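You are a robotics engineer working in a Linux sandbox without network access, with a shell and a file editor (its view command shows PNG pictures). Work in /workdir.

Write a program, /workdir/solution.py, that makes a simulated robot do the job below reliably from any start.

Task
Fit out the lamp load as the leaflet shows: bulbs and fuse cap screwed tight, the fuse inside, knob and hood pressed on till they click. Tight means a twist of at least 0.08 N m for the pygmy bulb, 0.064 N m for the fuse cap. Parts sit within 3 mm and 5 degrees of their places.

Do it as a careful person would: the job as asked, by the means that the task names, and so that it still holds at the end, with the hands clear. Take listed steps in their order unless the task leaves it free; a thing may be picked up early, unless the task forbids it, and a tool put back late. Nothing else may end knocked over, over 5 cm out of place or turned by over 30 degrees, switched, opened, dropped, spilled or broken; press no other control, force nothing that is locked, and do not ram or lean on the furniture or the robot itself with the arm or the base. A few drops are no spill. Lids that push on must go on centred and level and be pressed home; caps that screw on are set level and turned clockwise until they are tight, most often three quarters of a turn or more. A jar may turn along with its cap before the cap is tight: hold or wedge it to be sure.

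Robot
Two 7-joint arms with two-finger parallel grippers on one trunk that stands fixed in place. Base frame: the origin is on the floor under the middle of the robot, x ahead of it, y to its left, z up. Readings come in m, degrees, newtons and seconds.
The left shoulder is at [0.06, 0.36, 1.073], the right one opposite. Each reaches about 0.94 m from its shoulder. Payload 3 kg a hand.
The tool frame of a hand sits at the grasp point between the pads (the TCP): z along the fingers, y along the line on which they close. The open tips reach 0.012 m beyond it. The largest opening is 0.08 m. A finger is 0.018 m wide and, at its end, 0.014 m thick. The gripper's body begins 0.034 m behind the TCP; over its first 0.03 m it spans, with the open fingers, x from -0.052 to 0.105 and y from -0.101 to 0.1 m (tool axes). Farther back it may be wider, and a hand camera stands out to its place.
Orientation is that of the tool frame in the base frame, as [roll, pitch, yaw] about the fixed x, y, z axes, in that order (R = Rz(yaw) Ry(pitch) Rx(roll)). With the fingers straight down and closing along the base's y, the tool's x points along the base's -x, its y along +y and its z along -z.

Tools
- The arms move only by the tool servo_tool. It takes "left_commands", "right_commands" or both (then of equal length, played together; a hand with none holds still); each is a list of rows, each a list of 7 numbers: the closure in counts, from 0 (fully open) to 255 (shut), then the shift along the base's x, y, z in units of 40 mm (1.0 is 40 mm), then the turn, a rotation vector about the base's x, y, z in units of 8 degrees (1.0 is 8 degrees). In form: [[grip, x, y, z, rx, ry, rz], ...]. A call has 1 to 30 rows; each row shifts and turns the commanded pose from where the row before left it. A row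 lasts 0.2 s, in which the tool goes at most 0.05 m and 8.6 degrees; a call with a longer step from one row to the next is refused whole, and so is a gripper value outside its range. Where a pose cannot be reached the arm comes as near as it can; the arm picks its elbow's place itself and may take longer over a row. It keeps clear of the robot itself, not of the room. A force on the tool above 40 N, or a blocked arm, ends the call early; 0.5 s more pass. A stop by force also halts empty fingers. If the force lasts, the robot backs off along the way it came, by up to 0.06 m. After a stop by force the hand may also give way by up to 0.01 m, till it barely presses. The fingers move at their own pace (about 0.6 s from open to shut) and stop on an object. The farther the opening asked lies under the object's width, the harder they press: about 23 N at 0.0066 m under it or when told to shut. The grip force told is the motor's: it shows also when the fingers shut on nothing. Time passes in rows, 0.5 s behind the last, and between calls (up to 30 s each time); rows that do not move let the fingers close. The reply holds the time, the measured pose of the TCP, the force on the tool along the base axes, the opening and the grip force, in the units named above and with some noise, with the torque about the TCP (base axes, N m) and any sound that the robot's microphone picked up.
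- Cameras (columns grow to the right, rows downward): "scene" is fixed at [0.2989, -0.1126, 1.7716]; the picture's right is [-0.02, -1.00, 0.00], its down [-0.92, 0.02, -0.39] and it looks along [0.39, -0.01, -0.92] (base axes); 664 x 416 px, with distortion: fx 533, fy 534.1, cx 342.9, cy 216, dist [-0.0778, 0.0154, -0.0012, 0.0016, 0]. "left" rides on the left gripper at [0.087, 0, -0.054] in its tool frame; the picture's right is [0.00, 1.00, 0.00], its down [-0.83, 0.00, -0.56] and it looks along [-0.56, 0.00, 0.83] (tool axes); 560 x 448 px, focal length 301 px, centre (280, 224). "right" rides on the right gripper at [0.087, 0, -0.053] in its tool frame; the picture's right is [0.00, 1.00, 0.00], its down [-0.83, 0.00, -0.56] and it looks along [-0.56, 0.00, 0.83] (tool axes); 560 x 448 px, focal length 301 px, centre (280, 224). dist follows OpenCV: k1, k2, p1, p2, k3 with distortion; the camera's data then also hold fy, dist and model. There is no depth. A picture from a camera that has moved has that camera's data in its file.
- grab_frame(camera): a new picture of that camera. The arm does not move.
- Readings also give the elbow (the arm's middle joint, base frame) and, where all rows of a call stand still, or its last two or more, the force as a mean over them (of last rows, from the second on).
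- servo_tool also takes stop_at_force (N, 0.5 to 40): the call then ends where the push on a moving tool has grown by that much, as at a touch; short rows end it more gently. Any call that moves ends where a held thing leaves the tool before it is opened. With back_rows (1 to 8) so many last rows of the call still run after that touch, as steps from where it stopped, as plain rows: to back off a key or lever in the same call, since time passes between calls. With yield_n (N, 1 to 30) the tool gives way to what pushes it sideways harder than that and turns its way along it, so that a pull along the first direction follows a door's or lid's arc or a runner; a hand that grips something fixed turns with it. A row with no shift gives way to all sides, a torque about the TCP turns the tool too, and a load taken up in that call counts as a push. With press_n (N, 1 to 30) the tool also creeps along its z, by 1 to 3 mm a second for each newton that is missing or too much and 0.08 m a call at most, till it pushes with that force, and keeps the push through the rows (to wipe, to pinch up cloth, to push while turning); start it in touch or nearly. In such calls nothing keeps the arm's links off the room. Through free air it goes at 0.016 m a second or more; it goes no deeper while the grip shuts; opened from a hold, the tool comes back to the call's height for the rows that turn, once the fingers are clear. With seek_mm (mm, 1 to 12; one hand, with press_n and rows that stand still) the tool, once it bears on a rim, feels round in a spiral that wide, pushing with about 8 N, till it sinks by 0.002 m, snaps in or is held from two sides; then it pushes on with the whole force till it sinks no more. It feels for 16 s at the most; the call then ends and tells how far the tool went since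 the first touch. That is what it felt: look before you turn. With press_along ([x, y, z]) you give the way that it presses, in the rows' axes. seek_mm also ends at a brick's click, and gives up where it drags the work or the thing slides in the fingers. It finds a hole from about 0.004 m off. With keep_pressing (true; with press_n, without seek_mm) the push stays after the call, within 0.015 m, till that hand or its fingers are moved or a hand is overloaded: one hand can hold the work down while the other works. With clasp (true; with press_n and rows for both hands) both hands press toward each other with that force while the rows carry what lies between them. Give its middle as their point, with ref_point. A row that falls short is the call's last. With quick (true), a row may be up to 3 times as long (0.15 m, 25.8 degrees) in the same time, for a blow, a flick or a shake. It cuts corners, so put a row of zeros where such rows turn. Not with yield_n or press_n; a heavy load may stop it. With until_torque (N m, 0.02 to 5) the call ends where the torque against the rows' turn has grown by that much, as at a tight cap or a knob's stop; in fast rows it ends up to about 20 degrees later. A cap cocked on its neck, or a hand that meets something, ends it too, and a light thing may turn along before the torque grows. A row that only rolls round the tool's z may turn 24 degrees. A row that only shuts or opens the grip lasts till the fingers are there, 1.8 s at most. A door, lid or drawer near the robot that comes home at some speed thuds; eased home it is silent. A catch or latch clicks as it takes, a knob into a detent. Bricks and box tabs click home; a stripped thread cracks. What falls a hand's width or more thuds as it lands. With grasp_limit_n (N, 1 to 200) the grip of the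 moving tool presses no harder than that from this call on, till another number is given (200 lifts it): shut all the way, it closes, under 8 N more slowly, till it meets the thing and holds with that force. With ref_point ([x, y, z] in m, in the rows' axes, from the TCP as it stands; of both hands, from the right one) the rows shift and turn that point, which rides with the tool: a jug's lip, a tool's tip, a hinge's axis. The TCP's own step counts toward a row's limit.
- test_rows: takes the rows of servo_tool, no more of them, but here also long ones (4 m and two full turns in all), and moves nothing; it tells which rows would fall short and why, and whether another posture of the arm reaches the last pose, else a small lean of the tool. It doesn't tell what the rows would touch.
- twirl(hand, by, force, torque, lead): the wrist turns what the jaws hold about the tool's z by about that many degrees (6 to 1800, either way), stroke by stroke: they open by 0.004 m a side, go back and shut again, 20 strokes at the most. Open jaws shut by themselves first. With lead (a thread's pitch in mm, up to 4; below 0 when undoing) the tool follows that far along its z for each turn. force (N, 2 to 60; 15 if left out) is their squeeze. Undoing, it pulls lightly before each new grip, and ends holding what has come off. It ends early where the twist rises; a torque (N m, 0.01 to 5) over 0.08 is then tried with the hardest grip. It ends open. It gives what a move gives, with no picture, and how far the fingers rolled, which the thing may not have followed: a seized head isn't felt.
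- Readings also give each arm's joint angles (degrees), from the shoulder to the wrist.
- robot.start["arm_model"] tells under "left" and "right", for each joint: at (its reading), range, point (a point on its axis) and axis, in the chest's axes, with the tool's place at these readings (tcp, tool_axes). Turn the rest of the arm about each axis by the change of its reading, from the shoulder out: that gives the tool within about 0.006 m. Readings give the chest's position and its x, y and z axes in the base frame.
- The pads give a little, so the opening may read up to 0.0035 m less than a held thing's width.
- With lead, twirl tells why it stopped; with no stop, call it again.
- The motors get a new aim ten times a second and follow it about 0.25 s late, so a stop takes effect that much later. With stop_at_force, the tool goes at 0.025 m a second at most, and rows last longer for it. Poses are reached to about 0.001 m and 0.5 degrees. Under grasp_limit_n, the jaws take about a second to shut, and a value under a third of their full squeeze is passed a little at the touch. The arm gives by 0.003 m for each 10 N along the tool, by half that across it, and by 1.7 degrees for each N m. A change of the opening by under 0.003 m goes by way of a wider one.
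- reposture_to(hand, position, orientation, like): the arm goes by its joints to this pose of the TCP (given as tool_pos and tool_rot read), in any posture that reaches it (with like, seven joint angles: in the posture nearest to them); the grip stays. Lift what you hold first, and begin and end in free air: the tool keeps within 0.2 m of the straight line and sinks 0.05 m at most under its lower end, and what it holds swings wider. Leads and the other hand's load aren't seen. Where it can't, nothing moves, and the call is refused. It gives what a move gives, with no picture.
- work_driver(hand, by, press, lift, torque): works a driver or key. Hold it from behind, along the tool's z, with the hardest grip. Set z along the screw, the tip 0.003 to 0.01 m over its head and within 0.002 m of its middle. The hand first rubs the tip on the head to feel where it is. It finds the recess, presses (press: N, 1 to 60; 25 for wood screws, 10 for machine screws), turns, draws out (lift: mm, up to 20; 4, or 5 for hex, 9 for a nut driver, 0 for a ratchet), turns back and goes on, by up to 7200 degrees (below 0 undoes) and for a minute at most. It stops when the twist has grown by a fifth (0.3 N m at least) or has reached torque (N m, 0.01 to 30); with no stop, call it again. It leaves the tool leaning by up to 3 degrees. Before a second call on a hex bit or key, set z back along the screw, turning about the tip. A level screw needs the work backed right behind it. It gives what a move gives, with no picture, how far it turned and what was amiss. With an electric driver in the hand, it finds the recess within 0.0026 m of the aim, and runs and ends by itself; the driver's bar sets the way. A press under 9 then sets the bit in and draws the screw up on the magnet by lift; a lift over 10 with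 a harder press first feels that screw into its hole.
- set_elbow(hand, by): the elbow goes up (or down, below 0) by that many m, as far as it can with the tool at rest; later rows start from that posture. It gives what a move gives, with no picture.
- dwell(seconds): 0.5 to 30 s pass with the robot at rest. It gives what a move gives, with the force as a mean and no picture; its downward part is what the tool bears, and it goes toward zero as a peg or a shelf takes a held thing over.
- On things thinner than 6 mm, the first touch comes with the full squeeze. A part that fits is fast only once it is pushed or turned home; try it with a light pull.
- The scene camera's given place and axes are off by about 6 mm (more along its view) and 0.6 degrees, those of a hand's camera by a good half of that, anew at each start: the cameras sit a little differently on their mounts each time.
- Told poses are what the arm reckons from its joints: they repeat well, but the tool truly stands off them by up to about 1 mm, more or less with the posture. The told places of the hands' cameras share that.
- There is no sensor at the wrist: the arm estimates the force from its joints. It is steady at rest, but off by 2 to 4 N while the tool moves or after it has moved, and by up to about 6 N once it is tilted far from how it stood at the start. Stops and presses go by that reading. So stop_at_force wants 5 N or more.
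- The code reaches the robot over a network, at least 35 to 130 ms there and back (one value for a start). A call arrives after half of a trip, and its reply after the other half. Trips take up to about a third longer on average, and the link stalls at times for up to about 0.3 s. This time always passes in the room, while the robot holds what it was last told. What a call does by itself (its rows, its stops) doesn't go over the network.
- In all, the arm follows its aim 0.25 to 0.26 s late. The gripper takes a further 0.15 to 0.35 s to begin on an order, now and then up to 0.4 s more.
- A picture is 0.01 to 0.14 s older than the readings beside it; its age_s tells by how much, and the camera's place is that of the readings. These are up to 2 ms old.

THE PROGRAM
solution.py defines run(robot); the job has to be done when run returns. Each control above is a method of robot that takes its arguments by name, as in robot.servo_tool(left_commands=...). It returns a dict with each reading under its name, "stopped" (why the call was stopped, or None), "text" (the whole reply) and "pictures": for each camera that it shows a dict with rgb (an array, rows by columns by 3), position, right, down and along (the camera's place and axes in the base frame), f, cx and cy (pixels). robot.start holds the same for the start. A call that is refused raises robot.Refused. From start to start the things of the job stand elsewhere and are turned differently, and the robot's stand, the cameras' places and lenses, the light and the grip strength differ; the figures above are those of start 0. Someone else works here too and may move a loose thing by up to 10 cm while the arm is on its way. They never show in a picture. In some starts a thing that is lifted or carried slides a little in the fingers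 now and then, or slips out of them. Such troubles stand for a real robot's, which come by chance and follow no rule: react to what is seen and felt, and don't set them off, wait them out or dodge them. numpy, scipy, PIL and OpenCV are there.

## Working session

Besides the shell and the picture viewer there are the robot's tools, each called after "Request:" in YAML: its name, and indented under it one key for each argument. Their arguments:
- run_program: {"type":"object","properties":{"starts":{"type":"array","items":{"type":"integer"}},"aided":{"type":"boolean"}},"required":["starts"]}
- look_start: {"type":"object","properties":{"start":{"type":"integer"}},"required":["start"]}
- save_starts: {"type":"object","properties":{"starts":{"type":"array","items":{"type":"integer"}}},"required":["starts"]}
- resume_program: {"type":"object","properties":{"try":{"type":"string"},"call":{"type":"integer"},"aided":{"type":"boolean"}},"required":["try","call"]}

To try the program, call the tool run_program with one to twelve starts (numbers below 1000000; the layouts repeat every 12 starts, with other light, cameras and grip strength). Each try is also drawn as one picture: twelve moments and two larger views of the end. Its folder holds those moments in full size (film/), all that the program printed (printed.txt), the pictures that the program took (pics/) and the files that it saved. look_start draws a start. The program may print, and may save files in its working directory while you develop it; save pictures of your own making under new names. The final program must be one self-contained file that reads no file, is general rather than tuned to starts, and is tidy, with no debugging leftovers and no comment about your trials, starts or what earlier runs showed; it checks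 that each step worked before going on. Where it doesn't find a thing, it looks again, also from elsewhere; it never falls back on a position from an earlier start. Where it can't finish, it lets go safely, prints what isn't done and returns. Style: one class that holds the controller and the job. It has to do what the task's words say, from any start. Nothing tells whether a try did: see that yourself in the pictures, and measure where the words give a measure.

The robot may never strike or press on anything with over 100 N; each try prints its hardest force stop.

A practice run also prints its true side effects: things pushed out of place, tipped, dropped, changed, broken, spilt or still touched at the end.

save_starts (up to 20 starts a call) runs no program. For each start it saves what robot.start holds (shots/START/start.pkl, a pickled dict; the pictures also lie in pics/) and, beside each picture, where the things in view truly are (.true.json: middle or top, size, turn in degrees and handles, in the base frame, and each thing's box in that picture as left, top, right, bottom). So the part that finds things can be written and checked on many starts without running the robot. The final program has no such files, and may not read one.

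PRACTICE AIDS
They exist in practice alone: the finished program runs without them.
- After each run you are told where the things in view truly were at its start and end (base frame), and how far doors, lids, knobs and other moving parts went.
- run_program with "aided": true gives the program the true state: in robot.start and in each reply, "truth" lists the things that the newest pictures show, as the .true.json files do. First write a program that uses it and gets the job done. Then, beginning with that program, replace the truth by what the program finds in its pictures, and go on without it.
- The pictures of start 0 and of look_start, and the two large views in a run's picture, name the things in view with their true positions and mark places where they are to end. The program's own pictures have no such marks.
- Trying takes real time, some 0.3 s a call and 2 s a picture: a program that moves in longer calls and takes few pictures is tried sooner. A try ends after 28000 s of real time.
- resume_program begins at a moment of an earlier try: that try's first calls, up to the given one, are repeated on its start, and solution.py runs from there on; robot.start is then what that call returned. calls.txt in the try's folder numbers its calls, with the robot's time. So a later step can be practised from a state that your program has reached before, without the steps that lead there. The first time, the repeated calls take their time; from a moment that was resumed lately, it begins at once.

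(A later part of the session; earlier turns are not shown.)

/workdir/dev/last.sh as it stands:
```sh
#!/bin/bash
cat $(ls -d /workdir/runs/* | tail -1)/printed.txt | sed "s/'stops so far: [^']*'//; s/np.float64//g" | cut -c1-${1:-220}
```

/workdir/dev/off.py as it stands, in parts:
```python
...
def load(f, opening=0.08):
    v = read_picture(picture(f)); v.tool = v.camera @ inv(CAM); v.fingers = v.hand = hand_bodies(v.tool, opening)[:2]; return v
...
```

View /tmp/a.png

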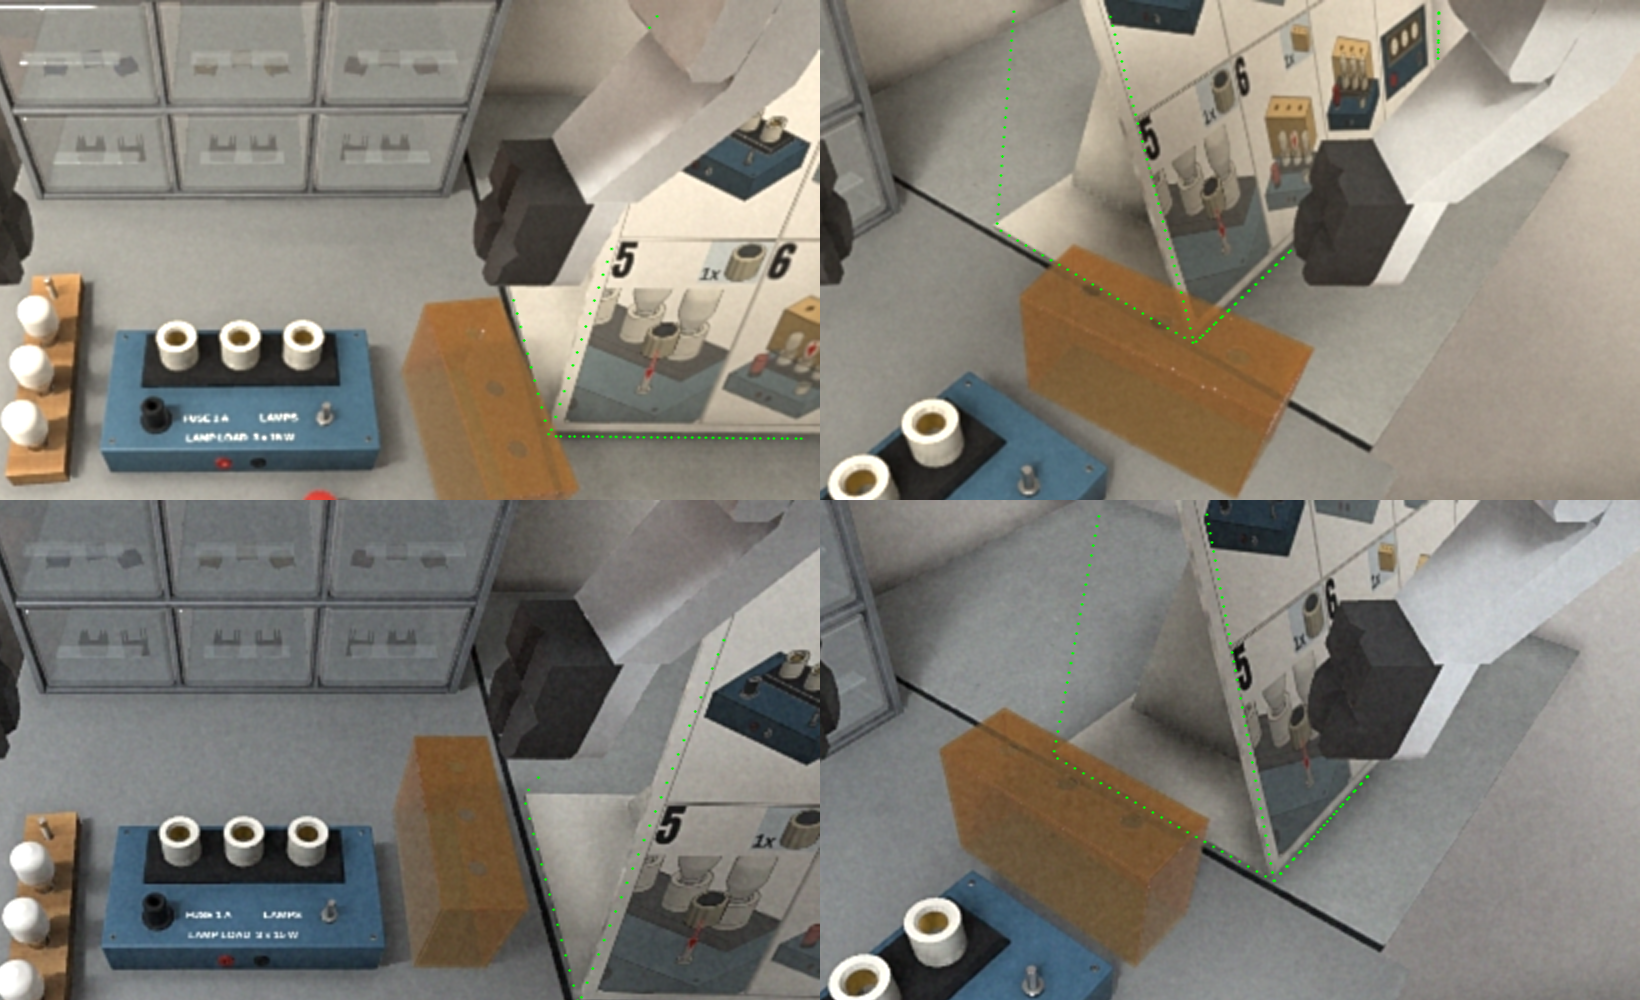

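```bash
cd /workdir; for r in 006 007; do echo == $r; cat runs/${r}_start0/printed.txt | sed "s/'stops so far: [^']*'//; s/np.float64//g" | cut -c1-200 | head -45; done; sed -n '/^def run/,$p' runs/007_start0/solution.py
```

```text
== 006
turn     t  58.1 [817.5  16.  840.7] [179.7, 20.1, 147.4] F [-0.6, -1.1, 1.4] M [-0.1, -0.03, 0.1] w 0.0255 11.1 j4 64.1 []
turn     t  59.1 [817.5  15.9 840.6] [179.8, 20.1, 137.8] F [0.6, -1.2, 0.5] M [0.01, 0.13, 0.01] w 0.0255 10.8 j4 62.9 []
turn     t  60.0 [817.5  15.9 840.6] [179.8, 20.1, 127.7] F [0.0, -1.0, 3.2] M [0.06, 0.14, -0.04] w 0.0255 10.4 j4 60.7 []
turn     t  61.0 [817.5  16.  840.5] [179.9, 20.2, 117.7] F [1.2, -1.9, 1.2] M [-0.18, 0.21, -0.13] w 0.0255 10.6 j4 57.4 []
[([0.817, 0.016, 0.823], -150.0, 0, [0.796, 0.85])]
open     t  62.5 [817.4  16.7 840.2] [179.9, 20.2, 117.7] F [1.4, 1.3, 0.0] M [-0.23, 0.24, -0.04] w 0.0333 0.0 j4 57.5 []
back     t  65.0 [816.8  17.  839.7] [180.0, 20.1, -162.2] F [2.0, 0.8, -1.5] M [-0.09, 0.17, -0.04] w 0.0333 0.0 j4 55.7 []
shut     t  66.3 [816.8  16.4 839.9] [-179.9, 20.1, -162.3] F [1.9, 0.3, -0.9] M [-0.09, 0.14, -0.1] w 0.0255 10.6 j4 55.5 []
turn     t  68.5 [816.9  16.6 839.6] [-180.0, 20.2, 157.8] F [1.6, -0.1, 0.8] M [-0.14, 0.13, -0.12] w 0.0255 10.2 j4 64.6 []
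turn     t  71.5 [817.   16.6 839.4] [179.9, 20.2, 117.7] F [0.7, -0.3, -1.3] M [-0.17, -0.04, 0.03] w 0.0255 11.0 j4 57.5 []
[([0.817, 0.016, 0.822], 131.0, 0, [0.795, 0.849])]
open     t  72.7 [817.1  16.5 840.4] [179.9, 20.1, 117.7] F [1.2, 0.8, -0.4] M [-0.16, 0.09, 0.1] w 0.0326 0.0 j4 57.5 []
back     t  75.2 [816.8  16.7 840.5] [179.8, 20.1, -162.2] F [1.8, 0.4, -0.2] M [-0.02, 0.04, 0.04] w 0.0326 0.1 j4 55.4 []
shut     t  77.3 [816.8  16.1 840.9] [179.8, 20.1, -162.3] F [-2.3, 0.3, 1.8] M [-0.04, -0.01, -0.03] w 0.0252 10.8 j4 55.2 []
turn     t  79.5 [816.7  16.4 840.6] [179.8, 20.3, 157.6] F [0.1, -1.6, 2.2] M [-0.04, 0.08, -0.05] w 0.0252 11.0 j4 64.9 []
turn     t  81.6 [817.   16.6 840.3] [179.8, 20.3, 117.6] F [-1.4, -1.3, 2.0] M [-0.06, 0.05, -0.01] w 0.0252 11.1 j4 57.8 []
[([0.817, 0.016, 0.821], 51.0, 0, [0.794, 0.848])]
open     t  82.8 [817.5  17.3 839.9] [179.9, 20.3, 117.6] F [0.3, -0.9, -0.5] M [0.01, 0.04, 0.02] w 0.0333 0.1 j4 57.6 []
back     t  85.4 [817.   17.5 840.3] [-179.9, 20.0, -162.1] F [2.1, 0.6, 1.3] M [-0.12, 0.24, 0.08] w 0.0333 0.1 j4 55.5 []
shut     t  86.7 [817.   16.3 840.1] [-180.0, 20.0, -162.2] F [0.5, 0.0, -0.2] M [-0.08, 0.07, 0.1] w 0.0252 10.4 j4 55.3 []
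turn     t  88.8 [817.   16.3 839.8] [-179.9, 20.1, 157.8] F [1.1, 1.8, 0.9] M [-0.3, 0.14, -0.01] w 0.0252 10.7 j4 64.5 []
turn     t  91.1 [816.9  16.6 839.3] [180.0, 20.3, 117.7] F [3.6, -2.5, -1.3] M [-0.23, 0.15, -0.1] w 0.0252 10.3 j4 57.6 []
[([0.817, 0.016, 0.821], -30.0, 0, [0.794, 0.848])]
open     t  92.3 [817.2  16.9 840.2] [-180.0, 20.2, 117.7] F [2.2, 0.8, 0.8] M [-0.15, 0.08, -0.09] w 0.0333 0.1 j4 57.6 []
back     t  94.8 [817.5  16.7 840.2] [179.7, 20.2, -162.2] F [2.3, 1.0, -1.0] M [-0.13, 0.15, -0.04] w 0.0333 0.0 j4 54.8 []
shut     t  96.4 [817.6  16.4 840. ] [179.7, 20.2, -162.2] F [1.3, 1.1, -0.7] M [-0.22, 0.05, -0.03] w 0.0252 11.0 j4 54.8 []
turn     t  98.5 [817.7  16.2 839.7] [179.9, 20.1, 157.7] F [1.4, -0.9, 0.2] M [-0.07, 0.11, 0.03] w 0.0252 10.9 j4 64.1 []
turn     t 100.7 [817.4  16.  839.4] [180.0, 20.2, 117.7] F [1.8, -3.9, -0.1] M [-0.05, 0.2, -0.01] w 0.0252 10.6 j4 57.1 []
[([0.817, 0.016, 0.82], -111.0, 0, [0.793, 0.847])]
open     t 101.9 [817.4  17.  840.5] [180.0, 20.2, 117.7] F [2.8, 0.3, 0.0] M [-0.11, 0.33, -0.05] w 0.033 0.0 j4 57.4 []
back     t 104.4 [816.8  16.2 839.7] [179.7, 20.1, -162.1] F [0.5, 0.2, -0.7] M [-0.17, -0.1, 0.0] w 0.033 0.0 j4 55.0 []
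shut     t 105.8 [816.8  16.3 839.7] [179.7, 20.1, -162.2] F [0.5, -0.8, -1.7] M [-0.05, -0.13, 0.02] w 0.0248 11.3 j4 55.0 []
turn     t 107.9 [816.8  16.5 839.4] [179.8, 20.2, 157.5] F [-0.2, -0.9, -1.3] M [-0.12, 0.05, 0.03] w 0.0248 11.9 j4 64.6 []
turn     t 110.0 [816.9  16.6 839.2] [179.8, 20.1, 117.8] F [3.3, -0.2, -0.3] M [-0.07, 0.31, -0.03] w 0.0248 11.5 j4 57.7 []
[([0.817, 0.016, 0.82], 169.0, 0, [0.793, 0.847])]
open     t 111.2 [817.1  16.5 839.6] [179.8, 20.1, 117.8] F [1.8, -1.3, -0.1] M [0.07, 0.12, 0.06] w 0.033 0.1 j4 57.5 []
back     t 113.8 [817.3  16.3 839.9] [179.7, 20.0, -161.9] F [1.1, 0.5, -0.3] M [-0.03, 0.02, -0.07] w 0.033 0.1 j4 54.5 []
shut     t 115.1 [817.1  16.4 839.9] [179.7, 20.0, -162.5] F [0.6, 2.3, -0.6] M [-0.22, 0.03, -0.1] w 0.0252 11.2 j4 54.9 []
turn     t 117.3 [817.1  16.4 839.7] [179.8, 20.2, 157.6] F [1.0, 0.0, -1.1] M [-0.18, 0.04, -0.02] w 0.0252 11.0 j4 64.5 []
turn     t 119.4 [817.1  16.3 839.4] [-180.0, 20.0, 117.9] F [1.9, 0.2, 1.1] M [-0.19, 0.33, -0.01] w 0.0252 10.5 j4 57.2 []
[([0.817, 0.016, 0.819], 90.0, 0, [0.792, 0.846])]
open     t 120.8 [817.2  17.3 840.3] [-180.0, 20.0, 117.9] F [1.9, -0.8, 0.2] M [0.0, 0.27, 0.05] w 0.033 0.1 j4 57.3 []
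back     t 123.4 [817.   17.6 840.5] [179.8, 20.1, -162.1] F [0.0, 0.6, -0.4] M [-0.02, -0.04, 0.08] w 0.033 0.1 j4 55.2 []
shut     t 124.9 [817.   16.8 840.4] [179.8, 20.1, -162.2] F [0.7, 0.9, -0.7] M [-0.13, 0.03, 0.1] w 0.0252 10.1 j4 55.0 []
turn     t 127.0 [816.9  16.4 839.7] [179.8, 20.3, 157.7] F [0.6, -0.5, 0.5] M [-0.15, 0.17, 0.01] w 0.0252 10.9 j4 64.6 []
== 007
back     t 153.7 [817.3  15.9 834.4] [179.7, 20.2, -162.2] F [3.1, 0.3, -2.0] M [0.0, 0.28, 0.02] w 0.0333 0.0 j4 54.5 []
shut     t 155.0 [817.2  16.4 834.7] [179.6, 20.3, -162.2] F [1.8, 0.2, -0.4] M [0.07, 0.12, 0.05] w 0.0255 11.4 j4 54.7 []
turn     t 156.3 [817.1  16.3 834.6] [179.9, 20.1, 177.7] F [0.4, 0.6, -1.5] M [-0.09, 0.14, -0.03] w 0.0255 10.6 j4 61.7 []
turn     t 157.7 [817.1  16.3 834.5] [179.9, 20.1, 157.9] F [1.5, -0.5, 0.6] M [-0.12, 0.21, -0.08] w 0.0255 10.4 j4 64.1 []
turn     t 159.0 [817.1  16.1 834.4] [179.9, 20.0, 137.8] F [2.3, 0.2, -0.7] M [-0.2, 0.19, -0.03] w 0.0255 10.7 j4 62.6 []
turn     t 160.5 [817.   16.1 834.3] [179.8, 20.1, 117.5] F [0.9, -0.6, -0.2] M [-0.11, 0.26, 0.18] w 0.0255 10.4 j4 57.2 []
[([0.817, 0.016, 0.816], 130.0, 0, [0.789, 0.843])]
back     t 164.5 [817.3  16.6 834.4] [179.9, 20.0, -162.0] F [2.4, 0.1, 0.2] M [-0.22, 0.25, -0.03] w 0.0333 0.0 j4 54.8 []
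shut     t 165.9 [816.9  16.6 835. ] [179.9, 20.0, -162.1] F [2.0, -0.3, 0.3] M [-0.09, 0.18, -0.02] w 0.0252 10.6 j4 54.8 []
turn     t 167.2 [816.8  16.6 834.9] [-180.0, 20.2, 177.8] F [1.7, -0.6, -0.7] M [0.09, 0.18, 0.0] w 0.0252 10.5 j4 62.1 []
turn     t 168.6 [816.8  16.6 834.7] [180.0, 20.2, 157.9] F [1.4, -0.3, -0.5] M [-0.18, 0.08, -0.12] w 0.0252 10.6 j4 64.4 []
turn     t 169.9 [816.9  16.5 834.6] [-179.9, 20.1, 138.2] F [0.4, -0.6, -1.2] M [-0.09, 0.14, 0.09] w 0.0252 10.9 j4 62.8 []
turn     t 171.2 [816.9  16.3 834.7] [180.0, 20.1, 118.1] F [-0.3, -1.7, 0.1] M [0.0, 0.18, 0.16] w 0.0252 10.4 j4 57.2 []
[([0.817, 0.016, 0.816], 70.0, 0, [0.789, 0.843])]
back     t 175.0 [817.1  17.1 835. ] [-179.9, 19.9, -162.1] F [1.5, -1.2, -0.3] M [0.08, 0.19, 0.11] w 0.033 0.1 j4 55.1 []
shut     t 176.3 [816.6  16.5 835.4] [179.8, 20.1, -162.3] F [1.0, 0.2, 2.6] M [-0.09, 0.13, 0.04] w 0.0252 11.0 j4 55.0 []
turn     t 177.7 [816.5  16.6 834.9] [179.8, 20.1, 177.6] F [3.0, -1.8, -1.0] M [-0.04, 0.14, 0.12] w 0.0252 11.3 j4 62.1 []
turn     t 179.0 [816.7  16.6 834.8] [179.9, 20.4, 158.2] F [1.7, 0.8, 0.9] M [-0.24, 0.22, 0.1] w 0.0252 11.7 j4 64.7 []
turn     t 180.4 [817.2  16.2 834.8] [-180.0, 20.1, 138.1] F [0.1, -1.3, -1.0] M [-0.23, 0.07, 0.17] w 0.0252 11.6 j4 62.5 []
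turn     t 181.7 [817.   16.1 834.8] [180.0, 20.1, 118.1] F [0.3, -2.4, 0.2] M [0.01, 0.14, 0.33] w 0.0252 11.1 j4 57.1 []
[([0.817, 0.016, 0.816], 70.0, 0, [0.789, 0.843])]
back     t 185.7 [816.4  16.5 834.3] [179.7, 20.3, -162.3] F [0.6, -1.1, -1.4] M [0.12, 0.07, 0.08] w 0.033 0.0 j4 55.4 []
shut     t 187.2 [816.5  16.3 834.6] [179.7, 20.3, -162.3] F [1.4, -0.8, -2.0] M [0.07, 0.11, 0.07] w 0.0252 10.9 j4 55.3 []
turn     t 188.6 [817.1  16.5 834.5] [179.9, 20.3, 177.8] F [0.6, 1.0, -1.7] M [-0.21, -0.05, -0.04] w 0.0252 11.7 j4 62.1 []
turn     t 189.9 [816.9  16.5 834.5] [179.9, 20.2, 158.0] F [1.2, 0.1, 1.4] M [-0.04, 0.13, 0.05] w 0.0252 11.8 j4 64.3 []
turn     t 191.3 [817.3  16.  834.6] [179.7, 20.4, 138.1] F [4.8, -3.0, -1.6] M [-0.05, 0.21, 0.21] w 0.0252 11.2 j4 63.1 []
turn     t 192.6 [817.1  16.1 834.7] [-179.9, 20.1, 118.1] F [-0.1, 0.0, 1.0] M [-0.08, 0.3, 0.25] w 0.0252 10.6 j4 56.9 []
[([0.817, 0.016, 0.816], 70.0, 0, [0.789, 0.843])]
back     t 196.5 [816.8  16.  834.9] [-179.9, 20.4, -162.0] F [0.8, 0.8, -0.8] M [-0.06, 0.01, -0.02] w 0.033 0.1 j4 55.5 []
shut     t 197.9 [816.8  16.4 835. ] [-180.0, 20.3, -162.0] F [0.3, 1.1, 0.0] M [-0.07, -0.03, -0.04] w 0.0252 10.6 j4 55.6 []
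turn     t 199.2 [816.9  16.6 834.9] [-179.9, 20.2, 177.8] F [1.8, -2.8, -0.4] M [0.0, 0.14, 0.06] w 0.0252 11.3 j4 62.2 []
turn     t 200.6 [817.3  16.3 834.9] [-180.0, 20.1, 158.0] F [0.5, -0.1, 0.5] M [-0.23, 0.1, 0.15] w 0.0252 11.8 j4 64.1 []
turn     t 201.9 [817.1  16.2 834.9] [179.8, 20.2, 138.0] F [1.0, -0.1, 0.3] M [-0.17, 0.24, 0.11] w 0.0252 11.8 j4 62.9 []
turn     t 203.2 [817.1  16.1 834.9] [179.9, 20.2, 118.1] F [1.5, -0.1, 1.6] M [-0.18, 0.34, 0.22] w 0.0252 11.1 j4 57.4 []
[([0.817, 0.016, 0.816], 70.0, 0, [0.789, 0.843])]
back     t 207.2 [817.2  16.  834.4] [179.7, 20.1, -162.1] F [2.5, 1.3, 0.7] M [-0.19, 0.33, -0.04] w 0.033 0.0 j4 54.3 []
shut     t 208.5 [816.8  16.4 834.6] [179.7, 20.2, -162.2] F [1.1, 0.9, 0.9] M [-0.12, 0.2, -0.04] w 0.0252 11.3 j4 54.9 []
turn     t 209.9 [817.1  16.5 834.6] [179.8, 20.2, 177.8] F [-0.8, 0.2, 1.0] M [-0.1, 0.1, 0.03] w 0.0252 11.9 j4 61.9 []
turn     t 211.2 [817.3  16.3 834.5] [179.9, 20.0, 157.7] F [0.8, -1.8, -1.0] M [-0.02, 0.02, 0.16] w 0.0252 12.0 j4 63.9 []
turn     t 212.6 [817.2  16.  834.6] [179.8, 20.2, 137.8] F [0.8, -1.3, -0.3] M [-0.17, 0.06, 0.13] w 0.0252 12.0 j4 62.8 []
turn     t 214.1 [817.   16.  834.6] [179.8, 20.3, 117.9] F [3.2, -1.1, 0.1] M [-0.3, 0.39, 0.02] w 0.0252 11.1 j4 57.5 []
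[([0.817, 0.016, 0.816], 70.0, 0, [0.789, 0.843])]
def run(robot):
    b = B(robot); h = 'left'; b.grip[h] = 255; b.wall = 0
    S = [0.817, 0.016]
    for k in range(6):
        b.setgrip(h, 0.033)
        b.rel((0,0,-0.005 if k == 0 else 0), 80, 10); b.s('back')
        b.setgrip(h, 0); b.s('shut')
        for j in range(4):
            b.rel((0,0,-0.00015), -20, 4); b.s('turn')
        print(b.tr('pygmy bulb', S))
    b.snap(h, 'a0')
```

```bash
cd /workdir; grep -h -i "stop\|heard" runs/00[5-9]*/printed.txt | sed "s/'stops so far: [^']*'//; s/np.float64//g" | grep -v "\[\] None$" | grep -v "\[\]$" | cut -c1-330 | head -14; python3 - <<'E'
import pickle
s=pickle.load(open('shots/0/start.pkl','rb'))
print({k:(v if k not in('pictures','arm_model','text') else '...') for k,v in s.items()})
print(s['arm_model']['left'])
E
sed -n '/^def run/,$p' runs/009_start0/solution.py
```

```text
down     t  56.1 [817.3  16.1 840.7] [-179.9, 19.9, 157.8] F [1.2, 0.0, 3.3] M [-0.16, 0.15, 0.09] w 0.0255 10.5 j4 64.1 [, "stopped in row 10 (left hand): the force on the tool changed by as much as was asked; the commanded pose now lies on the row's line, as far along as the tool got"]
down     t 255.8 [765.6 119.1 812. ] [180.0, 24.6, 159.8] F [-0.5, -0.4, 0.4] M [-0.06, 0.09, 0.02] w 0.0058 12.0 j4 96.9 ['stopped in row 4 (left hand): the force on the tool changed by as much as was asked; the commanded p'] stopped in row 4 (le
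down     t 281.8 [766.4 118.7 814.5] [-179.9, 15.3, -175.1] F [1.2, 0.7, 1.0] M [-0.17, 0.13, 0.1] w 0.0235 10.9 j4 89.1 ['stopped in row 3 (left hand): the force on the tool changed by as much as was asked; the commanded p'] stopped in row 3 (le
stops so far: 2, the hardest at 40 N
['stopped', 'text', 't', 'left_tool_pos', 'left_tool_rot', 'left_contact_force', 'left_moment', 'left_grip_width', 'left_grasp_force', 'left_joint angles', 'left_elbow', 'right_tool_pos', 'right_tool_rot', 'right_contact_force', 'right_moment', 'right_grip_width', 'right_grasp_force', 'right_joint angles', 'right_elbow', "left j
down     t 493.5 [815.3  71.1 847.3] [179.9, 32.7, 89.7] F [-5.8, 1.8, 5.0] M [0.13, 0.43, -0.22] w 0.053 22.3 j4 58.7 ['heard: snap'] None
{'stopped': None, 'text': '...', 't': 0.0, 'left_tool_pos': [0.5115, 0.2805, 1.0754], 'left_tool_rot': [180.0, 0.0, -180.0], 'left_contact_force': [0.0, 0.0, 0.0], 'left_moment': [0.0, 0.0, 0.0], 'left_grip_width': 0.0799, 'left_grasp_force': 0.1, 'left_joint angles': [4.2, -15.5, 5.5, 134.9, 1.7, 60.5, 8.7], 'left_elbow': [0.054, 0.353, 1.3992], 'right_tool_pos': [0.5289, -0.2057, 1.0391], 'right_tool_rot': [180.0, 0.0, -180.0], 'right_contact_force': [0.0, 0.0, 0.0], 'right_moment': [0.0, 0.0, 0.0], 'right_grip_width': 0.0799, 'right_grasp_force': 0.0, 'right_joint angles': [12.4, -7.1, 5.7, 131.7, 0.8, 55.4, 17.6], 'right_elbow': [0.1, -0.3429, 1.3969], 'chest position': [0.0, -0.0001, 1.0729], 'chest axes': [[1.0, -0.0002, 0.0], [0.0002, 1.0, 0.0], [0.0, 0.0, 1.0]], 'pictures': '...', 'arm_model': '...'}
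{'at': [4.22, -15.48, 5.45, 134.9, 1.67, 60.53, 8.66], 'range': [[-164.0, 164.0], [-99.0, 99.0], [-164.0, 164.0], [6.0, 174.0], [-164.0, 164.0], [-33.0, 179.0], [-209.0, 119.0]], 'point': [[0.06, 0.36, 0.0], [0.06, 0.36, 0.0], [-0.0241, 0.3662, 0.3045], [0.0543, 0.3526, 0.3265], [0.4245, 0.2938, 0.2093], [0.4245, 0.2938, 0.2093], [0.5115, 0.2806, 0.1023]], 'axis': [[0.0, 0.0, -1.0], [0.0735, 0.9973, 0.0], [0.2661, -0.0196, -0.9637], [0.1645, 0.9861, 0.0254], [-0.8607, 0.1309, 0.4921], [0.1504, 0.9886, -0.0001], [0.0002, 0.0001, 1.0]], 'slides': [False, False, False, False, False, False, False], 'tcp': [0.5115, 0.2806, 0.0023], 'tool_axes': [[-1.0, -0.0003, 0.0002], [-0.0003, 1.0, -0.0001], [-0.0002, -0.0001, -1.0]]}
def run(robot):
    b = B(robot); h = 'left'; b.grip[h] = 255
    g = int(255 * (1 - 0.033 / 0.08))
    for j in range(1):
        b.rel((0,0,-0.002), -60, 8)
    for k in range(6):
        rows = [[g,0,0,0,0,0,0]] + [[g,0,0,0,0,0,1.0]] * 8 + [[255,0,0,0,0,0,0]] + [[255,0,0,0,0,0,-1.0]] * 8
        b.call('servo_tool', left_commands=rows); b.s('stroke'); print(b.wall)
        print(b.tr('fuse cap'))
    b.setgrip(h, 0.04)
    b.rel((0,0,0.06), 0, 3)
    off = np.array([0.0, 0.0, 0])
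    P = np.array([0.687, -0.016, 0.757]) + off
    R = down(-60, 15)
    b.move(h, P + [0,0,0.12], R); b.settle(h, P + [0,0,0.05], R); b.s('above'); b.snap(h, 'k0')
    b.settle(h, P, R, step=0.005, stop_at_force=8); b.s('at'); b.snap(h, 'k1')
    b.setgrip(h, 0, grasp_limit_n=200); b.s('shut'); b.snap(h, 'k2')
    b.move(h, P + [0,0,0.1], R, step=0.01); b.s('lift'); b.snap(h, 'k3')
    K = np.array([0.7955 - 0.0295, 0.0603 - 0.0582, 0.795])
    R = down(-10, 12)
    b.move(h, K + [0,0,0.06], R); b.settle(h, K + [0,0,0.024], R); b.s('over'); b.snap(h, 'k4')
    for i in range(14):
        b.rel((0,0,-0.004 if i < 3 else -0.0015), 0, 2, stop_at_force=25); b.s('down')
        if 'stopped in' in b.last['text'] or 'click' in b.last['text'] or b.last['left_contact_force'][2] > 25: break
    print(b.last['text']); print(list(b.last))
    b.snap(h, 'k5'); print(b.tr('cream knob'))
    b.setgrip(h, 0.036); b.rel((0,0,0.08), 0, 5); b.snap(h, 'k6'); print(b.tr('cream knob'))
    # hood
    a = np.radians(11)
    P = np.array([0.751, -0.106, 0.81]) - 0.01 * np.array([np.cos(a), np.sin(a), 0])
    R = down(11, 33)
    b.setgrip(h, 0.08)
    b.move(h, P + [0,0,0.1], R); b.settle(h, P + [0,0,0.05], R); b.s('above'); b.snap(h, 'h0')
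    b.settle(h, P, R, step=0.005, stop_at_force=8); b.s('at'); b.snap(h, 'h1')
    b.setgrip(h, 0, grasp_limit_n=200); b.s('shut'); b.snap(h, 'h2')
    b.move(h, P + [0,0,0.115], R, step=0.01); b.s('lift'); b.snap(h, 'h3'); print(b.tr('amber hood'))
    Q = np.array([0.7955 + 0.0215, 0.0603 + 0.01, 0.777 + 0.07])
    R = down(-90, 33)
    b.settle(h, Q + [0,0,0.078], R); b.s('over'); b.snap(h, 'h4'); print(b.tr('amber hood'))
    b.settle(h, Q + [0,0,0.012], R, step=0.005, stop_at_force=8); b.s('over'); b.snap(h, 'h5'); print(b.tr('amber hood'))
    for i in range(14):
        b.rel((0,0,-0.0015), 0, 2, stop_at_force=25); b.s('down')
        if 'stopped in' in b.last['text'] or 'click' in b.last['text'] or b.last['left_contact_force'][2] > 30: break
    b.snap(h, 'h6'); print(b.tr('amber hood'))
    b.setgrip(h, 0.075); b.rel((0,0,0.08), 0, 5); b.snap(h, 'h7'); print(b.tr('amber hood'))
```

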